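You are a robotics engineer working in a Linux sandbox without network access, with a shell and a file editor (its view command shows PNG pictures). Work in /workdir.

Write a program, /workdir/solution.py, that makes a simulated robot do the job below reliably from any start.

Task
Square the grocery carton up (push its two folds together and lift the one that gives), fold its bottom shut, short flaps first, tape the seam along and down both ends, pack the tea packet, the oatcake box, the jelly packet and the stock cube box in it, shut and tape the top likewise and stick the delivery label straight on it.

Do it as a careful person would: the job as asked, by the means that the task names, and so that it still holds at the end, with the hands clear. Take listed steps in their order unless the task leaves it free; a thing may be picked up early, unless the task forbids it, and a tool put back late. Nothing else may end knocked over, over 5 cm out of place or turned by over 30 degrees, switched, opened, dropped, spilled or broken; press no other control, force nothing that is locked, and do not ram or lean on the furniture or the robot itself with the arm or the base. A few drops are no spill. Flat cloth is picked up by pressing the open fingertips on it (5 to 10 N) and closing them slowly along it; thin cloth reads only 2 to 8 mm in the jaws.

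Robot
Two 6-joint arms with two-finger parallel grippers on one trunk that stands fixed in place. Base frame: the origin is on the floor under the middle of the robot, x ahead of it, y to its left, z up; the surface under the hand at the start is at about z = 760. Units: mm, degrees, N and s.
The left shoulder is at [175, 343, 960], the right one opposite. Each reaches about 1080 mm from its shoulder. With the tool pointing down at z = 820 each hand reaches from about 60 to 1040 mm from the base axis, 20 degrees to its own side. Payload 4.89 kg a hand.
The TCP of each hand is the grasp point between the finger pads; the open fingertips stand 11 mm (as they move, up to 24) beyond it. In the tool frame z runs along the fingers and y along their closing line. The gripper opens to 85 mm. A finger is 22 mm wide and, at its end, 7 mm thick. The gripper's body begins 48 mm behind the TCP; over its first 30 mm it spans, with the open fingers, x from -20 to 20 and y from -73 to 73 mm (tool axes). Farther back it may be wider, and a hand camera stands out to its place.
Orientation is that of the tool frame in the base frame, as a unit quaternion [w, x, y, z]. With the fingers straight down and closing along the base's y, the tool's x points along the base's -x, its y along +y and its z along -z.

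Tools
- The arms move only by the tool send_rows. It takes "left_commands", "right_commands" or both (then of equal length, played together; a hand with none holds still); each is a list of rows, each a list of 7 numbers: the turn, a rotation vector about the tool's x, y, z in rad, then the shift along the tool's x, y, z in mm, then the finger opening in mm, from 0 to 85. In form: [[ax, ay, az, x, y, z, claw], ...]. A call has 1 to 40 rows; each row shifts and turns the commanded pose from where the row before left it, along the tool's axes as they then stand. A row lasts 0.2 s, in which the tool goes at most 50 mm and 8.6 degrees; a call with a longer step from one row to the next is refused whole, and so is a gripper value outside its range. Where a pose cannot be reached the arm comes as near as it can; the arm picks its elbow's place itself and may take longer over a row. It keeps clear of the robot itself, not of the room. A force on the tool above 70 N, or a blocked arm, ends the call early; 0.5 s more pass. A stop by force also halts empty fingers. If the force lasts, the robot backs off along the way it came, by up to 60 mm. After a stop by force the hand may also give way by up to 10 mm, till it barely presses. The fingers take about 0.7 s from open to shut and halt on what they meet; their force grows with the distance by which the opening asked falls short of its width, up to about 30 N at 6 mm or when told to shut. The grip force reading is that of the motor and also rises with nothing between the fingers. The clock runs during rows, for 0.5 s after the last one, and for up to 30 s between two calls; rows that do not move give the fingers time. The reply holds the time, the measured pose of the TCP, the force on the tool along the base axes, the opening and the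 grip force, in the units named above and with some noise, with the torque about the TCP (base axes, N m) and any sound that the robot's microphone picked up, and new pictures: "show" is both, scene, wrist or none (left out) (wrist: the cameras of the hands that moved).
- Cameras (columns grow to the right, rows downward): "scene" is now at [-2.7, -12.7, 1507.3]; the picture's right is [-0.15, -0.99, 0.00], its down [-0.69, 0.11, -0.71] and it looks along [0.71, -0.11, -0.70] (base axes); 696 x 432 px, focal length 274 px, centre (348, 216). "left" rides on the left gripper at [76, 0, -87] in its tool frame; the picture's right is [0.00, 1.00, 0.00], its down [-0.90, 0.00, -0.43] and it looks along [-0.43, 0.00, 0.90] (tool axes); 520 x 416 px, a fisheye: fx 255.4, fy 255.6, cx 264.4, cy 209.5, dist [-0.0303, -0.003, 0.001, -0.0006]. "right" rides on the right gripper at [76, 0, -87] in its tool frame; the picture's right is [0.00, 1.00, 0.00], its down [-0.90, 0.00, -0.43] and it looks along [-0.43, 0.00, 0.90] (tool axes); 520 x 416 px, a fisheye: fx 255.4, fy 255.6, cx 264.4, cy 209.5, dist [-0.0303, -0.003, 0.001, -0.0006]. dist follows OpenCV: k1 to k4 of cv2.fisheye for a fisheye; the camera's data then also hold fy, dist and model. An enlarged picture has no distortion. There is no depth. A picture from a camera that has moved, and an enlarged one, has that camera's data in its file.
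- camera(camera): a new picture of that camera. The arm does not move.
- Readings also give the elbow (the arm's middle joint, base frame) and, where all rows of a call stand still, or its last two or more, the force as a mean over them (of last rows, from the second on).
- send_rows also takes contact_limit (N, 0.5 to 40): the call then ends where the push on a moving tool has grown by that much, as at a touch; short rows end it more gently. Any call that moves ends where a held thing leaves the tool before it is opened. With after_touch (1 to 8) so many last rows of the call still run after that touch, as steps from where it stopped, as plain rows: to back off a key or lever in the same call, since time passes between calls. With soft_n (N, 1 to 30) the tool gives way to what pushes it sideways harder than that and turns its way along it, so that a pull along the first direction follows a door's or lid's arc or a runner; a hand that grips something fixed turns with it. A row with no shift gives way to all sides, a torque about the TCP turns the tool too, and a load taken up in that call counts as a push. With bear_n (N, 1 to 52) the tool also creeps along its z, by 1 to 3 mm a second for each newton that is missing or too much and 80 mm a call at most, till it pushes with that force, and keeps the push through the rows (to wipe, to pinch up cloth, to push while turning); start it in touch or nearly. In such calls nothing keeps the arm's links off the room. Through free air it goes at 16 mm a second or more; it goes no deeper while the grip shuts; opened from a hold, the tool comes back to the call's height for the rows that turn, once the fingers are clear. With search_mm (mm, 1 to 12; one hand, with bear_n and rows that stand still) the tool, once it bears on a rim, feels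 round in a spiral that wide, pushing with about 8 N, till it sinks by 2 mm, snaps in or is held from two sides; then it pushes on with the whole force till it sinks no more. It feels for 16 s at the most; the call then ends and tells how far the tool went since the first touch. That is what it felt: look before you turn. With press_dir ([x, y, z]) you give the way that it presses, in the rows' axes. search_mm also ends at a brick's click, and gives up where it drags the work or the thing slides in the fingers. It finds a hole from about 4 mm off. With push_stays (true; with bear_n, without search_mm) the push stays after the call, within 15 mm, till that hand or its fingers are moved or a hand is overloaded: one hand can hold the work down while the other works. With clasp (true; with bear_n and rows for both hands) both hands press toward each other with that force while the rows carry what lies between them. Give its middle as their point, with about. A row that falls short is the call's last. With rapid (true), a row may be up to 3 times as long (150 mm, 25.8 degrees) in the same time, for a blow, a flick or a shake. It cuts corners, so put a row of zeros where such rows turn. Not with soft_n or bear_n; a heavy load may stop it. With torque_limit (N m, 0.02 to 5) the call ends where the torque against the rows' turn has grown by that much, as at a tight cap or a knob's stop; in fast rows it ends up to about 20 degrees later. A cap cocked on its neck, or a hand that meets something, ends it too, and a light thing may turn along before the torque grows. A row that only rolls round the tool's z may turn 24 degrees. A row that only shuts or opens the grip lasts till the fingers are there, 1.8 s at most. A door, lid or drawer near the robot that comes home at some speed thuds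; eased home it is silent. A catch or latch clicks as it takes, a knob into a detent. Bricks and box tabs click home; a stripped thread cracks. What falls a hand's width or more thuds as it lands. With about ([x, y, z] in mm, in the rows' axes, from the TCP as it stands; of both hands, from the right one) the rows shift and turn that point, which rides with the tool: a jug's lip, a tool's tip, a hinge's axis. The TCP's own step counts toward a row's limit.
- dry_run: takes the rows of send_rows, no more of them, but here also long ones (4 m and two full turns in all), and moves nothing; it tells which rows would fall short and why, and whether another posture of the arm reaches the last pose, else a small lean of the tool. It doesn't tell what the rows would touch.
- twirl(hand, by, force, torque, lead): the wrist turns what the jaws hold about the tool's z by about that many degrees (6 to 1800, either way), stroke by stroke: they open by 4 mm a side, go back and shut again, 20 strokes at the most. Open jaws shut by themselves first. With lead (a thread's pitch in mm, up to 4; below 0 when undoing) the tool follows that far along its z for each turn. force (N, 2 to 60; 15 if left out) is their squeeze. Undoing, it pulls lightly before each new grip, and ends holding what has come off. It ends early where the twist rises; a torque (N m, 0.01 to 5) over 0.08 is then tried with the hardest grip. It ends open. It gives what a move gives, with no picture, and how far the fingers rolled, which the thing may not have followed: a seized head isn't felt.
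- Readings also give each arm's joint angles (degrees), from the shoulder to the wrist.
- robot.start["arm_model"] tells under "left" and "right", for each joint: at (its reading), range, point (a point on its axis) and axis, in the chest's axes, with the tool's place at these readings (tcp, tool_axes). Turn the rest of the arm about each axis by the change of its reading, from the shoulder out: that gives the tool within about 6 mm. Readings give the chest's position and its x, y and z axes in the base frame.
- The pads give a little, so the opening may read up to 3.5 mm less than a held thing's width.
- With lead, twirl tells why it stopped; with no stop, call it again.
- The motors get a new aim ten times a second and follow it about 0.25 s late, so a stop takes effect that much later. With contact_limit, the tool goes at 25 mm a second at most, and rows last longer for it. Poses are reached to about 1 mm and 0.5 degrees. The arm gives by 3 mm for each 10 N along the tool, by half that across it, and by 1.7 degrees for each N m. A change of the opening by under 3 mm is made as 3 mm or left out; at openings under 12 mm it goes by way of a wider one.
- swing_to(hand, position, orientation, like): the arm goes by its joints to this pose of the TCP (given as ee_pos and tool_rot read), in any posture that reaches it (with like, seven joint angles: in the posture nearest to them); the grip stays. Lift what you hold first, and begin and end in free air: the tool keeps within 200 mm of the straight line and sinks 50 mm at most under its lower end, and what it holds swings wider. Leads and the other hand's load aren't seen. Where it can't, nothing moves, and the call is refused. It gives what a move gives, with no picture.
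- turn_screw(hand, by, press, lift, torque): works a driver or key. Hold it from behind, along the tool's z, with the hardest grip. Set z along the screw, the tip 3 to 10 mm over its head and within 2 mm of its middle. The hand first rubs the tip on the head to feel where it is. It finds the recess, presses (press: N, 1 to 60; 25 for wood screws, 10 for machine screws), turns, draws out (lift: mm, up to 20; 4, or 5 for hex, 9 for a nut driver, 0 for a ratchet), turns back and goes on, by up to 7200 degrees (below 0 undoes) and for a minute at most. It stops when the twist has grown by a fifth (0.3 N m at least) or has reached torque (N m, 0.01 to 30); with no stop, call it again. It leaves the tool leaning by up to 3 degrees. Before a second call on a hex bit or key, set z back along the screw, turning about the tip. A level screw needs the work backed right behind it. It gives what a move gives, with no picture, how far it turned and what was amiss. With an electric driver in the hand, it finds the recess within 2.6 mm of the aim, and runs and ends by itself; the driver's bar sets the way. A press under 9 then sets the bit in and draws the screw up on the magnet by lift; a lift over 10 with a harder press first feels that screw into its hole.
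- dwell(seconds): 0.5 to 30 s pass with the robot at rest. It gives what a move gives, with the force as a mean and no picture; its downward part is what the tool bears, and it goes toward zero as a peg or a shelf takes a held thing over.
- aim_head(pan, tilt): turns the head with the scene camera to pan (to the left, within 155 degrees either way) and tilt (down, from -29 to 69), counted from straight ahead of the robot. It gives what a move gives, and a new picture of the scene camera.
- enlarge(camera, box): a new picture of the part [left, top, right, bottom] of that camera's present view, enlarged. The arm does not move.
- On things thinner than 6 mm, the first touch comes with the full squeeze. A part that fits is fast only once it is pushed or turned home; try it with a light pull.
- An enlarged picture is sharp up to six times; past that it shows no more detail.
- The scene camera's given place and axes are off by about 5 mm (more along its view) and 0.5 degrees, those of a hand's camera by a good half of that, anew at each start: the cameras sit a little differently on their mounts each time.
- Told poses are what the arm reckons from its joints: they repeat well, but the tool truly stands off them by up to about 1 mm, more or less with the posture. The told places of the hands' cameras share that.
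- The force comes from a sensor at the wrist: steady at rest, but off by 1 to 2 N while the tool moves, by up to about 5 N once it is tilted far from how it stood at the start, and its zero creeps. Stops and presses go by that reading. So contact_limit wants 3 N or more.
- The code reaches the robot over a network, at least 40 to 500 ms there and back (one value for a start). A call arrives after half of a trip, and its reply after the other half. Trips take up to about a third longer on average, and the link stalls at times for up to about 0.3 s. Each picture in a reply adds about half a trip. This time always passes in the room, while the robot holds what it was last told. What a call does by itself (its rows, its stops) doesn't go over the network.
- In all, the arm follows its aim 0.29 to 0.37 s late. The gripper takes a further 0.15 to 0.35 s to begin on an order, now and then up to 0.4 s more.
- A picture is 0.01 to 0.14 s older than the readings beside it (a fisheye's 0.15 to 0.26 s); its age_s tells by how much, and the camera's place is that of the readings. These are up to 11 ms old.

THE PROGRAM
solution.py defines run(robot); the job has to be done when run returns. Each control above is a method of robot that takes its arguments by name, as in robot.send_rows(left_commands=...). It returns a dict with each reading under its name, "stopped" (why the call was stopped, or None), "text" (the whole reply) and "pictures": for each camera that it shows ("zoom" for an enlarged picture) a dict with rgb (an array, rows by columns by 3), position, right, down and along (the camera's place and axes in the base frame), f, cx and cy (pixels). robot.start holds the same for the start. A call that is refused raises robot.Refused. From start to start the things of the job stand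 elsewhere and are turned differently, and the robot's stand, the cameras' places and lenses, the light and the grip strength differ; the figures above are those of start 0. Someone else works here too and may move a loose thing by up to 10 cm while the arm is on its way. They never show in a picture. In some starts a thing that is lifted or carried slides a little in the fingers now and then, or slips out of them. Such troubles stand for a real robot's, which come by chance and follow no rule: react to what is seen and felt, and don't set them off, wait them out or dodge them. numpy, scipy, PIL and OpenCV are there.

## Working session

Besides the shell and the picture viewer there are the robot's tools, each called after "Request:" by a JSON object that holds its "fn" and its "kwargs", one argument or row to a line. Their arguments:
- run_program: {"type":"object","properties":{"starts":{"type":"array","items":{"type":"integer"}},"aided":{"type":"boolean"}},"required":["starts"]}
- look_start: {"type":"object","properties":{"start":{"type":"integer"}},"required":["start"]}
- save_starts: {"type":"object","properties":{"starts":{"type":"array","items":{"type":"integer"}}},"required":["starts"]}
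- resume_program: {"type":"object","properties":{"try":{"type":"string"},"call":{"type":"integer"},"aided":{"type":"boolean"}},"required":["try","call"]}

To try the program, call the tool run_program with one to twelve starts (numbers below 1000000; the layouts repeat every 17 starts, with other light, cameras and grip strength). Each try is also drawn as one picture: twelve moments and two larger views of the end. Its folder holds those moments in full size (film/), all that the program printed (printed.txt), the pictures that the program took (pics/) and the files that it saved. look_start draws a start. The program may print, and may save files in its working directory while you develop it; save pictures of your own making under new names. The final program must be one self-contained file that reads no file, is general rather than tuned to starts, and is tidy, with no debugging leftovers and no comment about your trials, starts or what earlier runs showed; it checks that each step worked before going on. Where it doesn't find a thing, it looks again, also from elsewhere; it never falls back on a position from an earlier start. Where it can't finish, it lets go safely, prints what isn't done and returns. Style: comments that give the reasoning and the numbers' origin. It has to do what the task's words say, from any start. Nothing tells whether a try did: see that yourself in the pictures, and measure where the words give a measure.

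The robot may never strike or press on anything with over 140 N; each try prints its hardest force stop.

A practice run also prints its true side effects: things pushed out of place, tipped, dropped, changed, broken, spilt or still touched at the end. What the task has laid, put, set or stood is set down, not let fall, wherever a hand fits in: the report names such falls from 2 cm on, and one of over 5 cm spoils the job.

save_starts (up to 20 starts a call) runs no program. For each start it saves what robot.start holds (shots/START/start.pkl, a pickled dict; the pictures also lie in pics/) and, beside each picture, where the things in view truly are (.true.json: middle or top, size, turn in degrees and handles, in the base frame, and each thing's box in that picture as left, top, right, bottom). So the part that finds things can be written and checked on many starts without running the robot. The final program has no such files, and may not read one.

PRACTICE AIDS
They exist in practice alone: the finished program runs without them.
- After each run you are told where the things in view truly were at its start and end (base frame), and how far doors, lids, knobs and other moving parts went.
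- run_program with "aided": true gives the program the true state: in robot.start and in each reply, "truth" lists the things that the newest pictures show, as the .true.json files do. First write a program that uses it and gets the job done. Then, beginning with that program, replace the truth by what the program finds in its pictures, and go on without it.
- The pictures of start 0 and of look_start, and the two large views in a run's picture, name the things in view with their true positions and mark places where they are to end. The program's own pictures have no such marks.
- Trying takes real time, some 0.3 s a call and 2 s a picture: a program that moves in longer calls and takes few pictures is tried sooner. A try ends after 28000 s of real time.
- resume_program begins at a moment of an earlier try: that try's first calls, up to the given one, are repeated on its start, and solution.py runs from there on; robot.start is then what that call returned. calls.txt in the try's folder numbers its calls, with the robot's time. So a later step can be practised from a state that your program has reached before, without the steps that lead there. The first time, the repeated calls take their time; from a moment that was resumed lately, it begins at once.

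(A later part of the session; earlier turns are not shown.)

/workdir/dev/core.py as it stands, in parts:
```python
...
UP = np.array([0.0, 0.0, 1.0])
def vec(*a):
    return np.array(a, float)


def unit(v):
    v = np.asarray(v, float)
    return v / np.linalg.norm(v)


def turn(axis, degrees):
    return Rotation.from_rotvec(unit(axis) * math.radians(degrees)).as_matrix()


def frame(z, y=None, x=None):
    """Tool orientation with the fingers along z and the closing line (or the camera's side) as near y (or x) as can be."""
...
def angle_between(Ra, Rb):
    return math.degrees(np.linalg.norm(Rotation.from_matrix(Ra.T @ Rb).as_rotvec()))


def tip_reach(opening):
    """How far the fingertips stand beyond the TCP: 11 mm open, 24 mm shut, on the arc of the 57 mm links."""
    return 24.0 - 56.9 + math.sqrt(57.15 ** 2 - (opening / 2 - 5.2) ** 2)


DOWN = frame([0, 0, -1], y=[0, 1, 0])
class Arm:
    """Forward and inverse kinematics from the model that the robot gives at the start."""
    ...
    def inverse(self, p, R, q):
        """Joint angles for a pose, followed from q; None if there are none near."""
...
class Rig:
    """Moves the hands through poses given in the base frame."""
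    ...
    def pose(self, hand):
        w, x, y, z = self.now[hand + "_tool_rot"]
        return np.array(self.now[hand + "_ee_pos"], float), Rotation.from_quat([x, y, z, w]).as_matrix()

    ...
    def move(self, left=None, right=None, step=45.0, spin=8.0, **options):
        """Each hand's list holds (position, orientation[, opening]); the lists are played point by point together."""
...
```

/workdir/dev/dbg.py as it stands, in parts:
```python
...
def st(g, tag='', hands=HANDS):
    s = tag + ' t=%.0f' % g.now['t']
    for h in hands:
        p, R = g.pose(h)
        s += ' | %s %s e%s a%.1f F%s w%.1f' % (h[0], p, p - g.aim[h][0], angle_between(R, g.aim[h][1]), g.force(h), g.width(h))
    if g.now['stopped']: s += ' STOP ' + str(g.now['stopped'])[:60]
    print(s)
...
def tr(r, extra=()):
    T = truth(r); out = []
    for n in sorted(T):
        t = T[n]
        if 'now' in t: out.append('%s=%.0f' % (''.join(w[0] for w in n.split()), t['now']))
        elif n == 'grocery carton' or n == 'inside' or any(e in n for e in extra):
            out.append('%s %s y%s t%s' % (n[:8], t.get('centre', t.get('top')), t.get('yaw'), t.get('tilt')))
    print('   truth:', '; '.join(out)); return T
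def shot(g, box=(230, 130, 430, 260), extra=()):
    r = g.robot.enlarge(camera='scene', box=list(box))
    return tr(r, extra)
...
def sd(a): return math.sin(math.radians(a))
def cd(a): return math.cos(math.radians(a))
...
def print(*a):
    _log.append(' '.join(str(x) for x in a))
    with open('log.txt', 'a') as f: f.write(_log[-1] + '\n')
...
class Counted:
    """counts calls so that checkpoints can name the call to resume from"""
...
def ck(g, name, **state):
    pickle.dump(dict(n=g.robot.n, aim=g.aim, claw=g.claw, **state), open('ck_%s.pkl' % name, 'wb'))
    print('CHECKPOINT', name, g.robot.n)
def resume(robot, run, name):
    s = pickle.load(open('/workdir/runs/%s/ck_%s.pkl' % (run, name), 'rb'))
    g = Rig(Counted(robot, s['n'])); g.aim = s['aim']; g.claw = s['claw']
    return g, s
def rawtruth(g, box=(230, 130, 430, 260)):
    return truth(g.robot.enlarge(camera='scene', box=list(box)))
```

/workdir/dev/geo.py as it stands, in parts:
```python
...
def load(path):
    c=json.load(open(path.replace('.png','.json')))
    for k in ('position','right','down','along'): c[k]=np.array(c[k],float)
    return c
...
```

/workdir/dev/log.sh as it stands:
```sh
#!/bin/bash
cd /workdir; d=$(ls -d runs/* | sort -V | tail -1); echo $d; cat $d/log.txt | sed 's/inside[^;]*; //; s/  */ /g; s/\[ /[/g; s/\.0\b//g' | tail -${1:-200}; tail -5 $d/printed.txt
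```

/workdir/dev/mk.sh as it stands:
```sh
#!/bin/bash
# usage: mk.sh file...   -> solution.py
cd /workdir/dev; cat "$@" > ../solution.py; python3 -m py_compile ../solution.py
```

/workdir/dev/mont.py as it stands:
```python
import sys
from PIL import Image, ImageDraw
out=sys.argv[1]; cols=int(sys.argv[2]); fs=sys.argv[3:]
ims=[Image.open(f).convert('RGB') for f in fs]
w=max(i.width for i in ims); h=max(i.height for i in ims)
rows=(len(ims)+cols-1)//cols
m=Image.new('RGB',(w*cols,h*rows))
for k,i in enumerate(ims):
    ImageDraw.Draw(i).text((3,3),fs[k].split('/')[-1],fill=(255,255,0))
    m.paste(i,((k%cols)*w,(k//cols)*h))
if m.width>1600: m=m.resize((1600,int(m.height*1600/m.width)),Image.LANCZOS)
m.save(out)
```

```bash
cd /workdir/dev; cat >> dbg.py <<'E'
CAM_AT = vec(76, 0, -87); CAM_AX = np.column_stack([vec(0, 1, 0), unit([-0.9, 0, -0.43]), unit([-0.43, 0, 0.9])])
def look_pose(eye, target, side):
    al = unit(np.asarray(target, float) - eye); dn = -np.asarray(side, float); dn = unit(dn - al * (dn @ al))
    R = np.column_stack([np.cross(dn, al), dn, al]) @ CAM_AX.T
    R = Rotation.from_matrix(R).as_matrix()
    return np.asarray(eye, float) - R @ CAM_AT, R
def zoom(g, hand, target, half=90, name=None, flip=True):
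    p, R = g.pose(hand); d = CAM_AX.T @ (R.T @ (np.asarray(target, float) - p) - CAM_AT)
    th = math.acos(d[2] / np.linalg.norm(d)); r = 255.4 * th * (1 - 0.03 * th * th); e = unit(d[:2] + 1e-9)
    u, v = 264.4 + r * e[0], 209.5 + r * e[1]
    u = min(max(u, half), 519 - half); v = min(max(v, half * 0.8), 415 - half * 0.8)
    r = g.robot.enlarge(camera=hand, box=[int(u - half), int(v - half * 0.8), int(u + half), int(v + half * 0.8)])
    if name:
        im = r['pictures']['zoom']['rgb']
        cv2.imwrite(name + '.png', np.ascontiguousarray((im[::-1, ::-1] if flip else im)[:, :, ::-1]))
    return r
def joints(g, h): return np.array(g.now[h + '_joint angles'])
def mom(g, h): return np.array(g.now[h + '_moment']).round(2).tolist()
E
cat > e5.py <<'E'

def run(robot):
    g = Rig(Counted(robot))
    C = vec(750, 15, 0); yaw = -96
    U = turn(UP, yaw) @ vec(1, 0, 0); W = np.cross(UP, U)
    P = lambda u, w, z: C + U * u + W * w + UP * z
    TG = np.diag([1., -1, -1]); grip = vec(-178, 38, 5)
    def hand(o, RG, op=0): return (o + RG @ grip, RG @ TG, op)
    o0, RG0 = vec(899.5, -450, 789), turn(UP, -1)
    p, R = hand(o0, RG0)[:2]
    lp = look_pose(vec(560, 40, 850), P(180, 0, 790), -UP)
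    g.move(right=[(vec(680, -400, 1000), turn(UP, -85) @ DOWN, 50), (p + UP * 150, R, 50)], left=[(vec(450, 300, 1000), lp[1]), lp]); st(g); print(joints(g, 'right'), joints(g, 'left'))
    if angle_between(g.pose('right')[1], R) > 2: return
    g.move(right=[(p + UP * 50, R, 50), (p + UP * 40, R, 50)]); g.move(right=[(p, R, 50)], step=10, contact_limit=8); st(g, 'down')
    g.move(right=[(p, R, 0)]); g.move(right=[(p, R, 0)] * 3); st(g, 'grip'); print(g.now['right_grip_force'], mom(g, 'right'))
    g.move(right=[(p + UP * 30, R)] * 4, step=10); st(g, 'lift'); print(mom(g, 'right')); shot(g, (380, 150, 500, 250), extra=['gun'])
    def G(u, z, h):
        a = -UP * cd(h) + U * sd(h); c = -W
        return hand(P(u, 0, z), np.column_stack([a, np.cross(c, a), c]))
    g.move(right=[(vec(660, -400, 1100), R), (vec(660, -330, 1120), turn(UP, 90) @ R), G(260, 900, 0), G(260, 800, 0), G(260, 800, 0), G(260, 800, 0)]); st(g, 'over'); print(joints(g, 'right'), mom(g, 'right'))
    shot(g, extra=['gun']); tr(zoom(g, 'left', P(260, 0, 820), 70, 'z0'), ['gun', 'tape'])
    ck(g, 'a')
    g.move(right=[G(260, 775, 0)], step=2, contact_limit=4); st(g, 'touch')
    z0 = (g.pose('right')[0] - G(260, 0, 0)[0])[2]; print('z0', z0)
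    g.move(right=[G(260, z0 - 5, 0)] * 3); st(g, 'press'); tr(zoom(g, 'left', P(260, 0, 790), 50, 'z1'), ['gun', 'tape'])
    for u in (250, 230, 200, 160, 120):
        g.move(right=[G(u, z0 - 5, 0)], step=6); st(g, str(u), ['right']); print(mom(g, 'right'))
        if u in (230, 160, 120): tr(zoom(g, 'left', P(u + 20, 0, 790), 70, 'z%d' % u), ['gun', 'tape'])
    ck(g, 'b', z0=z0)
E
./mk.sh core.py dbg.py e5.py; cd ..; python3 - <<'E'
import pickle,sys
sys.path.insert(0,'/workdir')
from solution import *
import builtins
s=pickle.load(open('shots/0/start.pkl','rb'))
A=Arm(s,'right'); q=A.at
for yaw in (-45,-85,-130,-170,-181):
    q=A.inverse(vec(720,-410,900),turn(UP,yaw)@DOWN,q); builtins.print(yaw,q)
E
```

```text
-45 [-10.8  28.7  90.4 119.1  90.   34.2]
-85 [-10.8  28.7  90.4 119.1  90.   74.1]
-130 [-10.8  28.7  90.4 119.1  90.  119.2]
-170 [-10.8  28.7  90.4 119.1  90.  159.2]
-181 [-10.8  28.7  90.4 119.1  90.  170.2]
```

Request:
{"fn": "run_program", "kwargs": {
  "starts": [0],
  "aided": true
}}

```text
start 0: the program ran to its end; ended at 35 s after 21 calls; force stops 0; side effects: gb gun is still touched; picture: runs/014_start0/film.png
truly, at the start (base frame, mm): tea packet middle [640.0, 247.0, 784.0], turned -88.0 degrees; grocery carton inside top [706.0, 19.0, 848.0], turned -96.0 degrees; oatcake box middle [719.0, 247.0, 784.0], turned -92.0 degrees; jelly packet middle [798.0, 246.0, 778.0], turned -89.0 degrees; stock cube box middle [877.0, 245.0, 777.0], turned -93.0 degrees; delivery label middle [674.0, -557.0, 835.0], turned -94.0 degrees; grocery carton right bottom flap middle [641.0, -180.0, 765.0], turned to -0.0 degrees (shut 90.0, open 0.0); grocery carton back bottom flap middle [640.0, -145.0, 772.0], turned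 to 0.0 degrees (shut 90.0, open 0.0); grocery carton back wall middle [734.0, -154.0, 772.0], turned to 178.0 degrees (shut 90.0, open 0.0); red tape gun middle [758.0, -397.0, 789.0], turned -1.0 degrees; grocery carton back top flap middle [827.0, -163.0, 772.0], turned to 0.0 degrees (shut 90.0, open 0.0); label feeder middle [700.0, -559.0, 797.0], turned -94.0 degrees; grocery carton front bottom flap middle [657.0, 24.0, 762.0], turned to 0.0 degrees (shut 90.0, open 0.0); grocery carton left bottom flap middle [664.0, 59.0, 769.0], turned to 0.0 degrees (shut 90.0, open 0.0); grocery carton left wall middle [754.0, 50.0, 769.0], turned to 2.0 degrees (shut 90.0, open 0.0)
truly, at the end (base frame, mm): grocery carton middle [750.0, 15.0, 762.0], turned -96.0 degrees; tea packet middle [640.0, 247.0, 784.0], turned -88.0 degrees; grocery carton inside top [706.0, 19.0, 848.0], turned -96.0 degrees; oatcake box middle [719.0, 247.0, 784.0], turned -92.0 degrees; jelly packet middle [798.0, 246.0, 778.0], turned -89.0 degrees; stock cube box middle [877.0, 245.0, 777.0], turned -93.0 degrees; delivery label middle [674.0, -557.0, 835.0], turned -94.0 degrees; red tape gun middle [733.0, -159.0, 926.0], turned 84.0 degrees; grocery carton front bottom flap middle [657.0, 24.0, 762.0], turned to 0.0 degrees (shut 90.0, open 0.0); grocery carton back bottom flap middle [640.0, -145.0, 772.0], turned to 0.0 degrees (shut 90.0, open 0.0); grocery carton left bottom flap middle [664.0, 59.0, 769.0], turned to 0.0 degrees (shut 90.0, open 0.0); grocery carton right bottom flap middle [641.0, -180.0, 765.0], turned to 0.0 degrees (shut 90.0, open 0.0); grocery carton back wall middle [734.0, -154.0, 772.0], turned to 178.0 degrees (shut 90.0, open 0.0); grocery carton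 left wall middle [754.0, 50.0, 769.0], turned to 2.0 degrees (shut 90.0, open 0.0); grocery carton back top flap middle [827.0, -163.0, 772.0], turned to 0.0 degrees (shut 90.0, open 0.0); grocery carton front top flap middle [844.0, 6.0, 762.0], turned to 0.0 degrees (shut 90.0, open 0.0)
truly, parts that move: grocery carton right bottom flap turns from 90 (shut) to 0 (open) degrees: -0 at the start, -0 to -0 on the way, 0 at the end; grocery carton back bottom flap turns from 90 (shut) to 0 (open) degrees: 0 at the start, 0 to 0 on the way, 0 at the end; grocery carton back wall turns from 90 (shut) to 0 (open) degrees: 178 at the start, 178 to 178 on the way, 178 at the end; grocery carton back top flap turns from 90 (shut) to 0 (open) degrees: 0 at the start, 0 to 0 on the way, 0 at the end; grocery carton front bottom flap turns from 90 (shut) to 0 (open) degrees: 0 at the start, 0 to 0 on the way, 0 at the end; grocery carton left bottom flap turns from 90 (shut) to 0 (open) degrees: 0 at the start, 0 to 0 on the way, 0 at the end; grocery carton left wall turns from 90 (shut) to 0 (open) degrees: 2 at the start, 2 to 2 on the way, 2 at the end; grocery carton left top flap turns from 90 (shut) to 0 (open) degrees: 0 at the start, 0 to 0 on the way, 0 at the end
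```

```bash
/workdir/dev/log.sh
```

```text
runs/014_start0
 t=5 | l [634.6 -48.6 855.8] e[0.4 -0.2 -0.1] a0.4 F[1.1 -0.1 3. ] w85.1 | r [721.9 -409.8 943.7] e[-0.3 -0.9 -0.3] a0.2 F[-0.6 0.2 0.3] w50.4
[-10.7 26.3 0. 86.9 113.2 90.1 170.3] [21.5 42. 0. 109.2 199.1 67.9 -18.6]
down t=9 | l [634.5 -48.5 855.8] e[0.3 -0.1 -0.1] a0.3 F[1.2 -0.2 3.1] w85.1 | r [722. -409.2 793.9] e[-0.2 -0.3 -0.1] a0.2 F[-0.2 0.2 0.8] w50.4
grip t=12 | l [634.5 -48.5 855.8] e[0.3 -0.1 -0.1] a0.3 F[1. -0.4 2.9] w85.1 | r [721.7 -409.2 794.4] e[-0.5 -0.3 0.4] a0.2 F[0.1 -0.6 2.1] w22
29.9 [0.08, 0.2, 0.03]
lift t=14 | l [634.6 -48.6 855.7] e[0.4 -0.2 -0.2] a0.3 F[1.1 0. 3.1] w85.1 | r [722. -409.3 824. ] e[-0.2 -0.4 0. ] a0.4 F[0. 0. -4.] w22
[-0.06, 0.24, 0.01]
 truth: bbf=0; btf=0; bw=178; fbf=0; lbf=0; ltf=0; lw=2; red tape [758, -392, 818] y-1 t1; rbf=-0
over t=22 | l [634.7 -48.6 855.7] e[0.5 -0.2 -0.2] a0.3 F[1.4 -0.1 2.8] w85.1 | r [713.9 -281.7 977.5] e[0. -0.9 -0.5] a0.3 F[-1.6 -1.7 -5. ] w22
[4.2 46.5 0. 116.3 252.8 100.4 0.2] [0.16, -0.07, 0.24]
 truth: bbf=0; btf=0; bw=178; fbf=0; ftf=0; lbf=0; ltf=0; lw=2; red tape [719, -299, 942] y35 t90; rbf=-0
 truth: bbf=0; btf=0; bw=178; fbf=0; lbf=0; ltf=0; lw=2; red tape [719, -299, 942] y35 t90; rbf=-0
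CHECKPOINT a 10
touch t=26 | l [634.6 -48.6 855.7] e[0.4 -0.2 -0.2] a0.3 F[0.9 0. 2.8] w85.1 | r [713.8 -281.6 956.9] e[0. 0. 0.] a0 F[-1.2 -1.9 -4.3] w22 STOP stopped in row 13 (right hand): the force on the tool change
z0 778.9
press t=27 | l [634.4 -48.6 855.9] e[0.2 -0.2 0. ] a0.2 F[1.1 0.2 2.8] w85.1 | r [713.7 -281.2 956.6] e[-0.2 -0.4 4.7] a0.4 F[-1.1 -3.3 7.7] w22
 truth: bbf=0; btf=0; bw=178; fbf=0; lbf=0; ltf=0; lw=2; red tape [719, -299, 922] y34 t91; rbf=0
250 t=28 | r [714.8 -271.7 956.9] e[-0.1 -0.8 5. ] a0.3 F[-1.2 -3.8 10.8] w22
[0.3, -0.02, 0.23]
230 t=30 | r [716.6 -252.2 957.4] e[-0.4 -1.2 5.5] a0.3 F[-1.6 -4.3 11.8] w22
[0.3, -0.07, 0.28]
 truth: bbf=0; btf=0; bw=178; fbf=0; lbf=0; ltf=0; lw=2; red tape [722, -270, 922] y83 t90; rbf=0
200 t=31 | r [719.6 -222.3 958.1] e[-0.5 -1.1 6.2] a0.8 F[-1.5 -4. 12.8] w22
[0.34, -0.26, 0.23]
160 t=33 | r [723.6 -182.5 959.4] e[-0.7 -1.1 7.5] a1.1 F[-0.2 -4.7 15.3] w22
[0.36, -0.4, 0.23]
 truth: bbf=0; btf=0; bw=178; fbf=0; lbf=0; ltf=0; lw=2; red tape [728, -200, 925] y84 t90; rbf=0
120 t=35 | r [728.1 -142.4 960.2] e[-0.4 -0.8 8.3] a1.5 F[-1. -4.4 18.6] w22
[0.55, -0.44, 0.21]
 truth: bbf=0; btf=0; bw=178; fbf=0; grocery [750, 15, 762] y-96 t0; lbf=0; ltf=0; lw=2; red tape [733, -159, 926] y84 t90; rbf=0
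CHECKPOINT b 21
```

```bash
cd /workdir/runs/014_start0; python3 ../../dev/mont.py ../../pics/m0.png 3 z0.png z1.png z230.png z160.png z120.png film/11*
```

```text
(no output)
```

View /workdir/pics/m0.png

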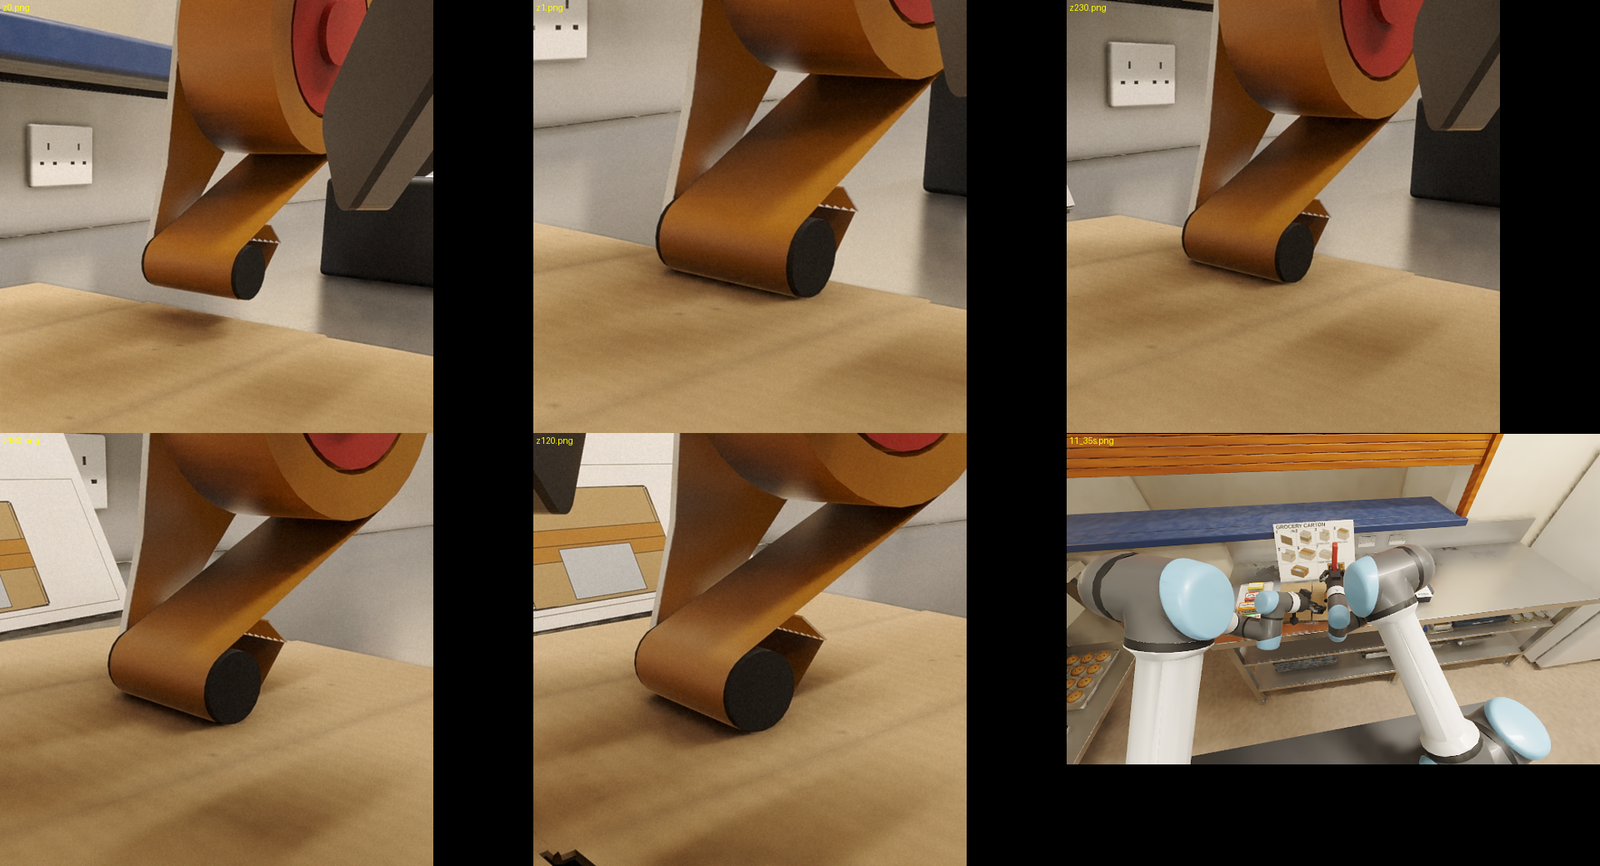

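View /workdir/runs/014_start0/film.png

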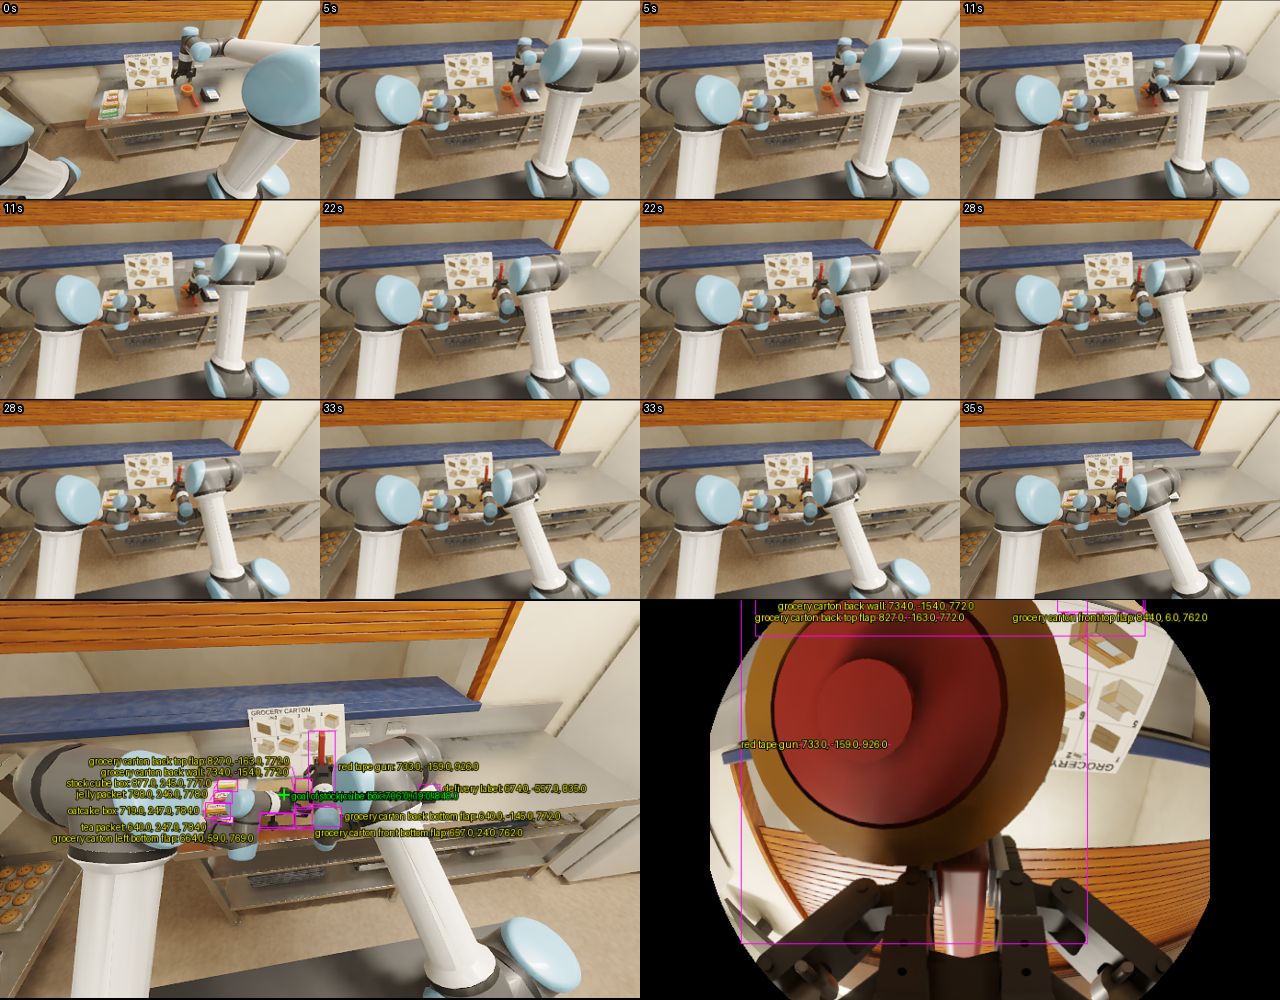

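```bash
cd /workdir/dev; cat > e6.py <<'E'

def run(robot):
    g, s = resume(robot, '014_start0', 'a')
    C = vec(750, 15, 0); yaw = -96
    U = turn(UP, yaw) @ vec(1, 0, 0); W = np.cross(UP, U)
    P = lambda u, w, z: C + U * u + W * w + UP * z
    TG = np.diag([1., -1, -1]); grip = vec(-178, 38, 5)
    def hand(o, RG, op=0): return (o + RG @ grip, RG @ TG, op)
    def G(u, w, z, h):
        a = -UP * cd(h) + U * sd(h); c = -W
        return hand(P(u, w, z), np.column_stack([a, np.cross(c, a), c]))
    g.move(left=[look_pose(vec(640, 230, 900), P(100, -50, 790), -UP)])
    for k, (u0, w, h) in enumerate([(250, 0, -33), (250, 0, 35), (250, -115, 0), (30, 0, 0)]):
        g.move(right=[G(u0, w, 810, h), G(u0, w, 795, h), G(u0, w, 795, h)]); st(g, 'over%d' % k, ['right'])
        g.move(right=[G(u0, w, 770, h)], step=2, contact_limit=5)
        z0 = (g.pose('right')[0] - G(u0, w, 0, h)[0])[2]; print('z0', z0)
        g.move(right=[G(u0, w, z0 - 4, h)] * 6); st(g, 'press', ['right'])
        g.move(right=[G(u0 - 60, w, z0 - 4, h)], step=4); st(g, 'moved', ['right'])
        tr(zoom(g, 'left', P(u0 - 40, w, 790), 35, 'y%d' % k), ['gun', 'tape'])
        g.move(right=[G(u0 - 60, w, z0 + 15, h)] * 2, step=4); st(g, 'lift', ['right'])
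        tr(zoom(g, 'left', P(u0 - 40, w, 790), 35, 'z%d' % k), ['gun', 'tape'])
E
./mk.sh core.py dbg.py e6.py
```

```text
(no output)
```

Request:
{"fn": "resume_program", "kwargs": {
  "try": "runs/014_start0",
  "call": 10,
  "aided": true
}}

```text
start 0: the program ran to its end; ended at 74 s after 29 calls; force stops 0; side effects: gb gun is still touched; picture: runs/015_start0/film.png
truly, at the start (base frame, mm): tea packet middle [640.0, 247.0, 784.0], turned -88.0 degrees; grocery carton inside top [706.0, 19.0, 848.0], turned -96.0 degrees; oatcake box middle [719.0, 247.0, 784.0], turned -92.0 degrees; jelly packet middle [798.0, 246.0, 778.0], turned -89.0 degrees; stock cube box middle [877.0, 245.0, 777.0], turned -93.0 degrees; delivery label middle [674.0, -557.0, 835.0], turned -94.0 degrees; grocery carton right bottom flap middle [641.0, -180.0, 765.0], turned to -0.0 degrees (shut 90.0, open 0.0); grocery carton back bottom flap middle [640.0, -145.0, 772.0], turned to 0.0 degrees (shut 90.0, open 0.0); grocery carton back wall middle [734.0, -154.0, 772.0], turned to 178.0 degrees (shut 90.0, open 0.0); red tape gun middle [758.0, -397.0, 789.0], turned -1.0 degrees; grocery carton back top flap middle [827.0, -163.0, 772.0], turned to 0.0 degrees (shut 90.0, open 0.0); label feeder middle [700.0, -559.0, 797.0], turned -94.0 degrees; grocery carton front bottom flap middle [657.0, 24.0, 762.0], turned to 0.0 degrees (shut 90.0, open 0.0); grocery carton left bottom flap middle [664.0, 59.0, 769.0], turned to 0.0 degrees (shut 90.0, open 0.0); grocery carton left wall middle [754.0, 50.0, 769.0], turned to 2.0 degrees (shut 90.0, open 0.0)
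truly, at the end (base frame, mm): tea packet middle [640.0, 247.0, 784.0], turned -88.0 degrees; grocery carton inside top [706.0, 19.0, 848.0], turned -96.0 degrees; oatcake box middle [719.0, 247.0, 784.0], turned -92.0 degrees; jelly packet middle [798.0, 246.0, 778.0], turned -89.0 degrees; stock cube box middle [877.0, 245.0, 777.0], turned -93.0 degrees; delivery label middle [674.0, -557.0, 835.0], turned -94.0 degrees; red tape gun middle [749.0, -10.0, 941.0], turned 177.0 degrees; grocery carton left bottom flap middle [664.0, 59.0, 769.0], turned to 0.0 degrees (shut 90.0, open 0.0); grocery carton front bottom flap middle [657.0, 24.0, 762.0], turned to 0.0 degrees (shut 90.0, open 0.0); grocery carton left wall middle [754.0, 50.0, 769.0], turned to 2.0 degrees (shut 90.0, open 0.0); grocery tray middle [758.0, 246.0, 766.0], turned -90.0 degrees; grocery carton left top flap middle [843.0, 41.0, 769.0], turned to 0.0 degrees (shut 90.0, open 0.0); grocery carton back wall middle [734.0, -154.0, 772.0], turned to 178.0 degrees (shut 90.0, open 0.0); grocery carton back bottom flap middle [640.0, -145.0, 771.0], turned to 0.4 degrees (shut 90.0, open 0.0); grocery carton back top flap middle [827.0, -163.0, 772.0], turned to 0.0 degrees (shut 90.0, open 0.0); grocery carton right bottom flap middle [641.0, -180.0, 765.0], turned to -0.0 degrees (shut 90.0, open 0.0)
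truly, parts that move: grocery carton right bottom flap turns from 90 (shut) to 0 (open) degrees: -0 at the start, -0 to -0 on the way, -0 at the end; grocery carton back bottom flap turns from 90 (shut) to 0 (open) degrees: 0 at the start, 0 to 0.4 on the way, 0.4 at the end; grocery carton back wall turns from 90 (shut) to 0 (open) degrees: 178 at the start, 178 to 178 on the way, 178 at the end; grocery carton back top flap turns from 90 (shut) to 0 (open) degrees: 0 at the start, 0 to 0 on the way, 0 at the end; grocery carton front bottom flap turns from 90 (shut) to 0 (open) degrees: 0 at the start, 0 to 0 on the way, 0 at the end; grocery carton left bottom flap turns from 90 (shut) to 0 (open) degrees: 0 at the start, 0 to 0 on the way, 0 at the end; grocery carton left wall turns from 90 (shut) to 0 (open) degrees: 2 at the start, 2 to 2 on the way, 2 at the end; grocery carton left top flap turns from 90 (shut) to 0 (open) degrees: 0 at the start, 0 to 0 on the way, 0 at the end
```

```bash
/workdir/dev/log.sh; cd /workdir/runs/015*; python3 ../../dev/mont.py ../../pics/m0.png 4 y?.png z?.png
```

```text
runs/015_start0
over0 t=26 | r [705.3 -362.2 923.5] e[-0.1 -1. -0.1] a0.1 F[-1.2 -1.6 -4.4] w22
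z0 780.2129222362855
press t=30 | r [705.7 -360.9 907. ] e[0.3 0.3 2.2] a1.1 F[-1.9 -2.3 3.1] w22
moved t=34 | r [711.7 -301.5 907.9] e[-0. 0. 3.1] a1.4 F[-1.2 -3.7 4.9] w22.4
 truth: bbf=0; btf=0; bw=178; fbf=0; lbf=0; ltf=0; lw=2; red tape [719, -296, 870] y84 t90; rbf=0
lift t=36 | r [712.1 -300.6 923.3] e[0.4 0.9 -0.5] a0.7 F[-1.1 -2. -5.1] w22
 truth: bbf=0; btf=0; bw=178; fbf=0; lbf=0; ltf=0; lw=2; red tape [719, -297, 885] y84 t90; rbf=0
over1 t=39 | r [726.3 -160.8 960.5] e[-0. 1.7 -2.1] a0.4 F[-0.9 -1.6 -4.5] w22
z0 774.3950315352197
press t=44 | r [725.2 -162.6 941.5] e[-1.1 -0.1 3.5] a1.1 F[-0.7 -0.9 4.7] w22
moved t=47 | r [732.1 -103.5 941.2] e[-0.5 -0.6 3.2] a1.9 F[-1.5 -3.9 6. ] w22
 truth: bbf=0; btf=0; bw=178; fbf=-0; lbf=0; ltf=0; lw=2; red tape [735, -138, 925] y-96 t90; rbf=0
lift t=49 | r [731.8 -102.9 956.7] e[-0.8 -0. -0.3] a0.1 F[-1.1 -2.1 -5. ] w22
 truth: bbf=0; btf=0; bw=178; fbf=-0; lbf=0; ltf=0; lw=2; red tape [735, -137, 939] y-97 t90; rbf=0
over2 t=52 | r [600.8 -259.3 972.2] e[0.2 -0.4 -0.8] a0.3 F[-1.1 -1.7 -4.5] w22
z0 778.1
press t=56 | r [600.1 -258.9 955.6] e[-0.5 -0. 3.5] a0.7 F[-2.5 -2.9 5.8] w22
moved t=60 | r [606.2 -200. 957. ] e[-0.6 -0.8 4.9] a1.2 F[-1.9 -4.3 12. ] w22
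 truth: bbf=0; btf=0; bw=178; fbf=-0; lbf=0; ltf=0; lw=2; red tape [611, -217, 923] y51 t90; rbf=-0
lift t=62 | r [606.7 -198.8 971.2] e[-0.1 0.4 0.1] a0.3 F[-0.8 -2.1 -5. ] w22
 truth: bbf=0; btf=0; bw=178; fbf=-0; lbf=0; ltf=0; lw=2; red tape [612, -216, 937] y162 t90; rbf=-0
over3 t=64 | r [738.4 -51.9 973.1] e[0.5 0.2 0.1] a0.2 F[-1.3 -1.6 -5.1] w22
z0 781.9
press t=68 | r [738. -52.7 959.6] e[0.1 -0.6 3.7] a0.5 F[-0.9 -2.5 4.7] w22
moved t=72 | r [743.6 6.9 958. ] e[-0.6 -0.7 2.1] a0.2 F[-1.8 -2.4 2.1] w22
 truth: bbf=0; btf=0; bw=178; fbf=0; lbf=0; ltf=0; lw=2; red tape [748, -10, 924] y148 t89; rbf=-0
lift t=74 | r [744.3 6.9 974.8] e[0.1 -0.7 -0.1] a0.4 F[-1.3 -1.9 -5.1] w22
 truth: bbf=0; btf=0; bw=178; fbf=0; lbf=0; ltf=0; lw=2; red tape [749, -11, 941] y177 t89; rbf=-0
```

View /workdir/pics/m0.png

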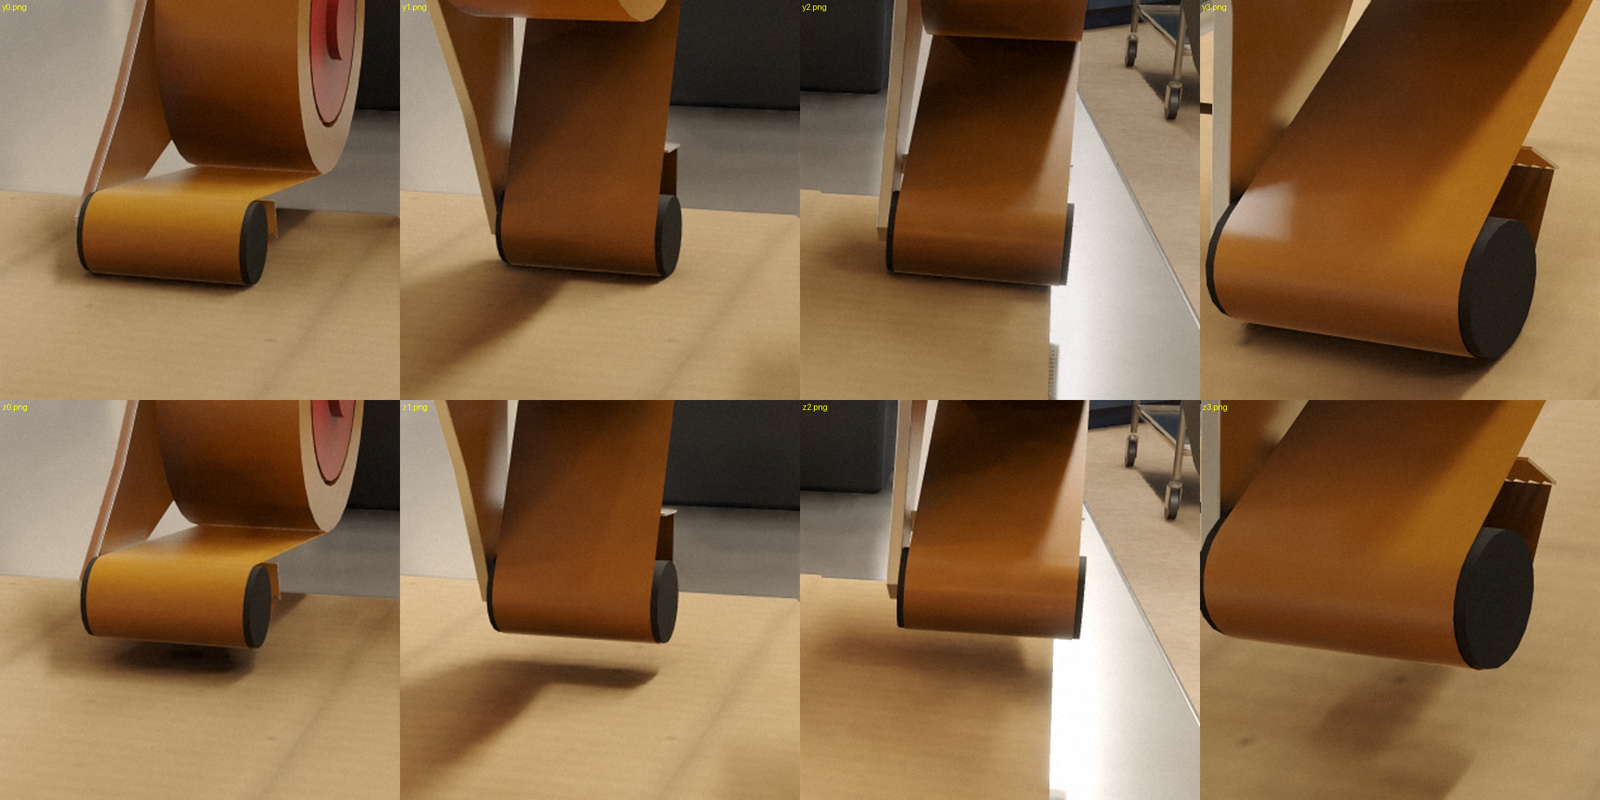

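```bash
cd /workdir
cd dev; cat > e7.py <<'E'

def run(robot):
    g, s = resume(robot, '013_start0', 'c')
    T = rawtruth(g); T2 = T['inside']; U = turn(UP, T2['yaw']) @ vec(1, 0, 0); W = np.cross(UP, U)
    C = np.array(T2['top']) + 44.3 * W; C[2] = 0
    P = lambda u, w, z: C + U * u + W * w + UP * z
    def Rr(b):
        R = frame(-UP, x=-U)
        if b < 90: u, z = 120 + 170 * cd(b) + 3.5 * sd(b), 763.5 + 170 * sd(b) - 20
        else: u, z = 120 + 150 * cd(b) + 3.5 * sd(b), 763.5 + 150 * sd(b) - 3.5 * cd(b)
        return (P(u, 0, z) - R[:, 2] * tip_reach(50) - R[:, 0] * 11, R, 50)
    g.move(right=[Rr(b) for b in np.linspace(126, 56, 16)], step=12); st(g); tr(g.now)
    p, R = g.aim['left']; q, Q = g.aim['right']
    g.move(left=[(p + UP * 25, R), (p + UP * 40 - W * 80, R)], right=[(q + U * 20, Q), (q + U * 40 + UP * 80, Q)]); st(g)
    T = shot(g); a0 = T['left wall']['now'] if 'left wall' in T else 180 - T['back wall']['now']
    def hands(c, B, a, back=0, op=0, s=110):
        e = B @ vec(cd(a), sd(a), 0); n = B @ vec(sd(a), -cd(a), 0)
        R = frame(B[:, 2], x=-e)
        return [(c + k * (120 * B[:, 0] + 1.75 * n) + (s - 85) * e - (122 + back) * B[:, 2], R, op) for k in (-1, 1)]
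    B0 = np.column_stack([U, UP, W]); print(np.linalg.det(B0))
    B0 = np.column_stack([U, UP, W])
    c0 = P(85 * cd(a0), 0, 763.5 + 85 * sd(a0))
    def go(ps, **kw):
        l, r = zip(*ps); return g.move(left=l, right=r, **kw)
    l, r = hands(c0, B0, a0, 80, 50)
    g.move(left=[(l[0] + UP * 30, l[1]), l], right=[(r[0] + UP * 130 + U * 50, turn(U, 30) @ DOWN), r]); st(g, 'before')
    go([hands(c0, B0, a0, 0, 50)] * 2, step=15); st(g, 'in'); shot(g)
    go([hands(c0, B0, a0, 0, 0)]); go([hands(c0, B0, a0, 0, 0)] * 2); st(g, 'shut'); shot(g)
    ck(g, 'a', c0=c0, B0=B0, a0=a0)
    c1 = vec(720, -80, 940); U1 = vec(0, -1, 0)
    B1 = turn(UP, -90 - T2['yaw']) @ turn(U, -90) @ B0; print(B1)
    go([hands(c0 + UP * 30, B0, a0)] * 2, step=10); st(g, 'lifted')
    go([hands(c0 + UP * 60, B0, 90)] * 2, step=10); st(g, 'square'); shot(g)
    go([hands(c1, turn(UP, (-90 - T2['yaw']) * k) @ turn(U, -90 * k) @ B0, 90) for k in np.linspace(0, 1, 13)]); st(g, 'turned'); shot(g)
    go([hands(c1 - UP * 35, B1, 90)] * 2); st(g)
    go([hands(c1 - UP * 50, B1, 90)], step=2, contact_limit=4); st(g, 'down'); shot(g)
    c2 = (g.pose('left')[0] + g.pose('right')[0]) / 2 - (hands(vec(0, 0, 0), B1, 90)[0][0] + hands(vec(0, 0, 0), B1, 90)[1][0]) / 2; print(c2)
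    ck(g, 'b', c2=c2, B1=B1)
    go([hands(c2, B1, 90, 0, 50)]); st(g, 'open'); shot(g)
    go([hands(c2, B1, 90, 80, 50)] * 2); st(g, 'up'); shot(g); print(rawtruth(g))
    ck(g, 'c', c2=c2, B1=B1)
E
./mk.sh core.py dbg.py e7.py
```

```text
(no output)
```

Request:
{"fn": "resume_program", "kwargs": {
  "try": "runs/013_start0",
  "call": 63,
  "aided": true
}}

```text
start 0: the program crashed; ended at 116 s after 1 calls; force stops 0; side effects: gb right is still touched; gb front bottom is still touched; picture: runs/016_start0/film.png
truly, at the start (base frame, mm): tea packet middle [640.0, 247.0, 784.0], turned -88.0 degrees; grocery carton inside top [706.0, 19.0, 848.0], turned -96.0 degrees; oatcake box middle [719.0, 247.0, 784.0], turned -92.0 degrees; jelly packet middle [798.0, 246.0, 778.0], turned -89.0 degrees; stock cube box middle [877.0, 245.0, 777.0], turned -93.0 degrees; delivery label middle [674.0, -557.0, 835.0], turned -94.0 degrees; grocery carton right bottom flap middle [641.0, -180.0, 765.0], turned to -0.0 degrees (shut 90.0, open 0.0); grocery carton back bottom flap middle [640.0, -145.0, 772.0], turned to 0.0 degrees (shut 90.0, open 0.0); grocery carton back wall middle [734.0, -154.0, 772.0], turned to 178.0 degrees (shut 90.0, open 0.0); red tape gun middle [758.0, -397.0, 789.0], turned -1.0 degrees; grocery carton back top flap middle [827.0, -163.0, 772.0], turned to 0.0 degrees (shut 90.0, open 0.0); label feeder middle [700.0, -559.0, 797.0], turned -94.0 degrees; grocery carton front bottom flap middle [657.0, 24.0, 762.0], turned to 0.0 degrees (shut 90.0, open 0.0); grocery carton left bottom flap middle [664.0, 59.0, 769.0], turned to 0.0 degrees (shut 90.0, open 0.0); grocery carton left wall middle [754.0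, 50.0, 769.0], turned to 2.0 degrees (shut 90.0, open 0.0)
truly, at the end (base frame, mm): grocery carton middle [735.0, -76.0, 762.0], turned -94.0 degrees; oatcake box middle [719.0, 247.0, 784.0], turned -93.0 degrees; jelly packet middle [798.0, 246.0, 778.0], turned -89.0 degrees; stock cube box middle [877.0, 245.0, 777.0], turned -93.0 degrees; grocery carton front bottom flap middle [641.0, -70.0, 762.0], turned to -0.0 degrees (shut 90.0, open 0.0); grocery carton right wall middle [730.0, -146.0, 833.0], turned to 126.7 degrees (shut 90.0, open 0.0); grocery carton right bottom flap middle [640.0, -140.0, 833.0], turned to 0.0 degrees (shut 90.0, open 0.0); grocery carton right top flap middle [820.0, -152.0, 833.0], turned to 0.0 degrees (shut 90.0, open 0.0); grocery carton back wall middle [741.0, 26.0, 902.0], turned to 53.3 degrees (shut 90.0, open 0.0); grocery carton back bottom flap middle [648.0, 32.0, 902.0], turned to 0.0 degrees (shut 90.0, open 0.0); grocery carton back top flap middle [835.0, 20.0, 902.0], turned to 0.0 degrees (shut 90.0, open 0.0); grocery carton front top flap middle [828.0, -82.0, 762.0], turned to 0.0 degrees (shut 90.0, open 0.0); grocery carton left bottom flap middle [656.0, 102.0, 831.0], turned to 0.0 degrees (shut 90.0, open 0.0); grocery carton left wall middle [746.0, 96.0, 831.0], turned to 126.7 degrees (shut 90.0, open 0.0); grocery carton left top flap middle [836.0, 91.0, 831.0], turned to 0.0 degrees (shut 90.0, open 0.0); grocery box leaflet middle [1011.0, -90.0, 893.0], turned -91.0 degrees
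truly, parts that move: grocery carton right bottom flap turns from 90 (shut) to 0 (open) degrees: -0 at the start, -0 to -0 on the way, 0 at the end; grocery carton back bottom flap turns from 90 (shut) to 0 (open) degrees: 0 at the start, 0 to 0 on the way, 0 at the end; grocery carton back wall turns from 90 (shut) to 0 (open) degrees: 178 at the start, 45 to 178 on the way, 53.3 at the end; grocery carton back top flap turns from 90 (shut) to 0 (open) degrees: 0 at the start, 0 to 0 on the way, 0 at the end; grocery carton front bottom flap turns from 90 (shut) to 0 (open) degrees: 0 at the start, 0 to 0 on the way, -0 at the end; grocery carton left bottom flap turns from 90 (shut) to 0 (open) degrees: 0 at the start, 0 to 0 on the way, 0 at the end; grocery carton left wall turns from 90 (shut) to 0 (open) degrees: 2 at the start, 2 to 135 on the way, 126.7 at the end; grocery carton right wall turns from 90 (shut) to 0 (open) degrees: 103 at the start, 34.6 to 135 on the way, 126.7 at the end
Traceback (most recent call last):
  File "solution.py", line 205, in run
    T = rawtruth(g); T2 = T['inside']; U = turn(UP, T2['yaw']) @ vec(1, 0, 0); W = np.cross(UP, U)
                          ~^^^^^^^^^^
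KeyError: 'inside'
```

```bash
/workdir/dev/log.sh
```

```text
runs/016_start0
  File "solution.py", line 205, in run
    T = rawtruth(g); T2 = T['inside']; U = turn(UP, T2['yaw']) @ vec(1, 0, 0); W = np.cross(UP, U)
                          ~^^^^^^^^^^
KeyError: 'inside'cat: runs/016_start0/log.txt: No such file or directory
```

```bash
cd /workdir/dev; python3 - <<'E'
s=open('e7.py').read()
s=s.replace("T = rawtruth(g); T2 = T['inside']; U","T2 = dict(yaw=-94); U").replace("C = np.array(T2['top']) + 44.3 * W; C[2] = 0","C = vec(734.2, -76.1, 0)")
open('e7.py','w').write(s)
E
./mk.sh core.py dbg.py e7.py
```

```text
(no output)
```

Request:
{"fn": "resume_program", "kwargs": {
  "try": "runs/013_start0",
  "call": 63,
  "aided": true
}}

```text
start 0: the program ran to its end; ended at 146 s after 22 calls; force stops 0; side effects: none; picture: runs/017_start0/film.png
truly, at the start (base frame, mm): tea packet middle [640.0, 247.0, 784.0], turned -88.0 degrees; grocery carton inside top [706.0, 19.0, 848.0], turned -96.0 degrees; oatcake box middle [719.0, 247.0, 784.0], turned -92.0 degrees; jelly packet middle [798.0, 246.0, 778.0], turned -89.0 degrees; stock cube box middle [877.0, 245.0, 777.0], turned -93.0 degrees; delivery label middle [674.0, -557.0, 835.0], turned -94.0 degrees; grocery carton right bottom flap middle [641.0, -180.0, 765.0], turned to -0.0 degrees (shut 90.0, open 0.0); grocery carton back bottom flap middle [640.0, -145.0, 772.0], turned to 0.0 degrees (shut 90.0, open 0.0); grocery carton back wall middle [734.0, -154.0, 772.0], turned to 178.0 degrees (shut 90.0, open 0.0); red tape gun middle [758.0, -397.0, 789.0], turned -1.0 degrees; grocery carton back top flap middle [827.0, -163.0, 772.0], turned to 0.0 degrees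 (shut 90.0, open 0.0); label feeder middle [700.0, -559.0, 797.0], turned -94.0 degrees; grocery carton front bottom flap middle [657.0, 24.0, 762.0], turned to 0.0 degrees (shut 90.0, open 0.0); grocery carton left bottom flap middle [664.0, 59.0, 769.0], turned to 0.0 degrees (shut 90.0, open 0.0); grocery carton left wall middle [754.0, 50.0, 769.0], turned to 2.0 degrees (shut 90.0, open 0.0)
truly, at the end (base frame, mm): grocery carton middle [642.0, -74.0, 896.0], turned -88.0 degrees; tea packet middle [640.0, 247.0, 784.0], turned -88.0 degrees; grocery carton inside top [729.0, -70.0, 941.0], turned -88.0 degrees; oatcake box middle [719.0, 247.0, 784.0], turned -93.0 degrees; jelly packet middle [798.0, 246.0, 778.0], turned -89.0 degrees; stock cube box middle [877.0, 245.0, 777.0], turned -93.0 degrees; delivery label middle [674.0, -557.0, 835.0], turned -94.0 degrees; grocery carton right bottom flap middle [734.0, -195.0, 986.0], turned to 1.0 degrees (shut 90.0, open 0.0); grocery carton left bottom flap middle [724.0, 48.0, 986.0], turned to -0.4 degrees (shut 90.0, open 0.0); grocery carton back bottom flap middle [816.0, -74.0, 990.0], turned to 0.0 degrees (shut 90.0, open 0.0); grocery carton front bottom flap middle [642.0, -74.0, 990.0], turned to 0.0 degrees (shut 90.0, open 0.0); grocery carton right wall middle [734.0, -196.0, 896.0], turned to 87.3 degrees (shut 90.0, open 0.0); grocery carton left wall middle [724.0, 48.0, 896.0], turned to 87.3 degrees (shut 90.0, open 0.0); grocery carton back wall middle [816.0, -74.0, 896.0], turned to 92.7 degrees (shut 90.0, open 0.0); grocery carton right top flap middle [734.0, -196.0, 807.0], turned to 0.0 degrees (shut 90.0, open 0.0); grocery carton left top flap middle [724.0, 48.0, 807.0],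 turned to 0.0 degrees (shut 90.0, open 0.0)
truly, parts that move: grocery carton right bottom flap turns from 90 (shut) to 0 (open) degrees: -0 at the start, -1.1 to 3.1 on the way, 1 at the end; grocery carton back bottom flap turns from 90 (shut) to 0 (open) degrees: 0 at the start, 0 to 0 on the way, 0 at the end; grocery carton back wall turns from 90 (shut) to 0 (open) degrees: 178 at the start, 53.3 to 178 on the way, 92.7 at the end; grocery carton back top flap turns from 90 (shut) to 0 (open) degrees: 0 at the start, 0 to 1.6 on the way, 1.5 at the end; grocery carton front bottom flap turns from 90 (shut) to 0 (open) degrees: 0 at the start, 0 to 0 on the way, 0 at the end; grocery carton left bottom flap turns from 90 (shut) to 0 (open) degrees: 0 at the start, -4.8 to 0 on the way, -0.4 at the end; grocery carton left wall turns from 90 (shut) to 0 (open) degrees: 2 at the start, 2 to 126.7 on the way, 87.3 at the end; grocery carton right wall turns from 90 (shut) to 0 (open) degrees: 126.7 at the start, 81.6 to 126.7 on the way, 87.3 at the end
```

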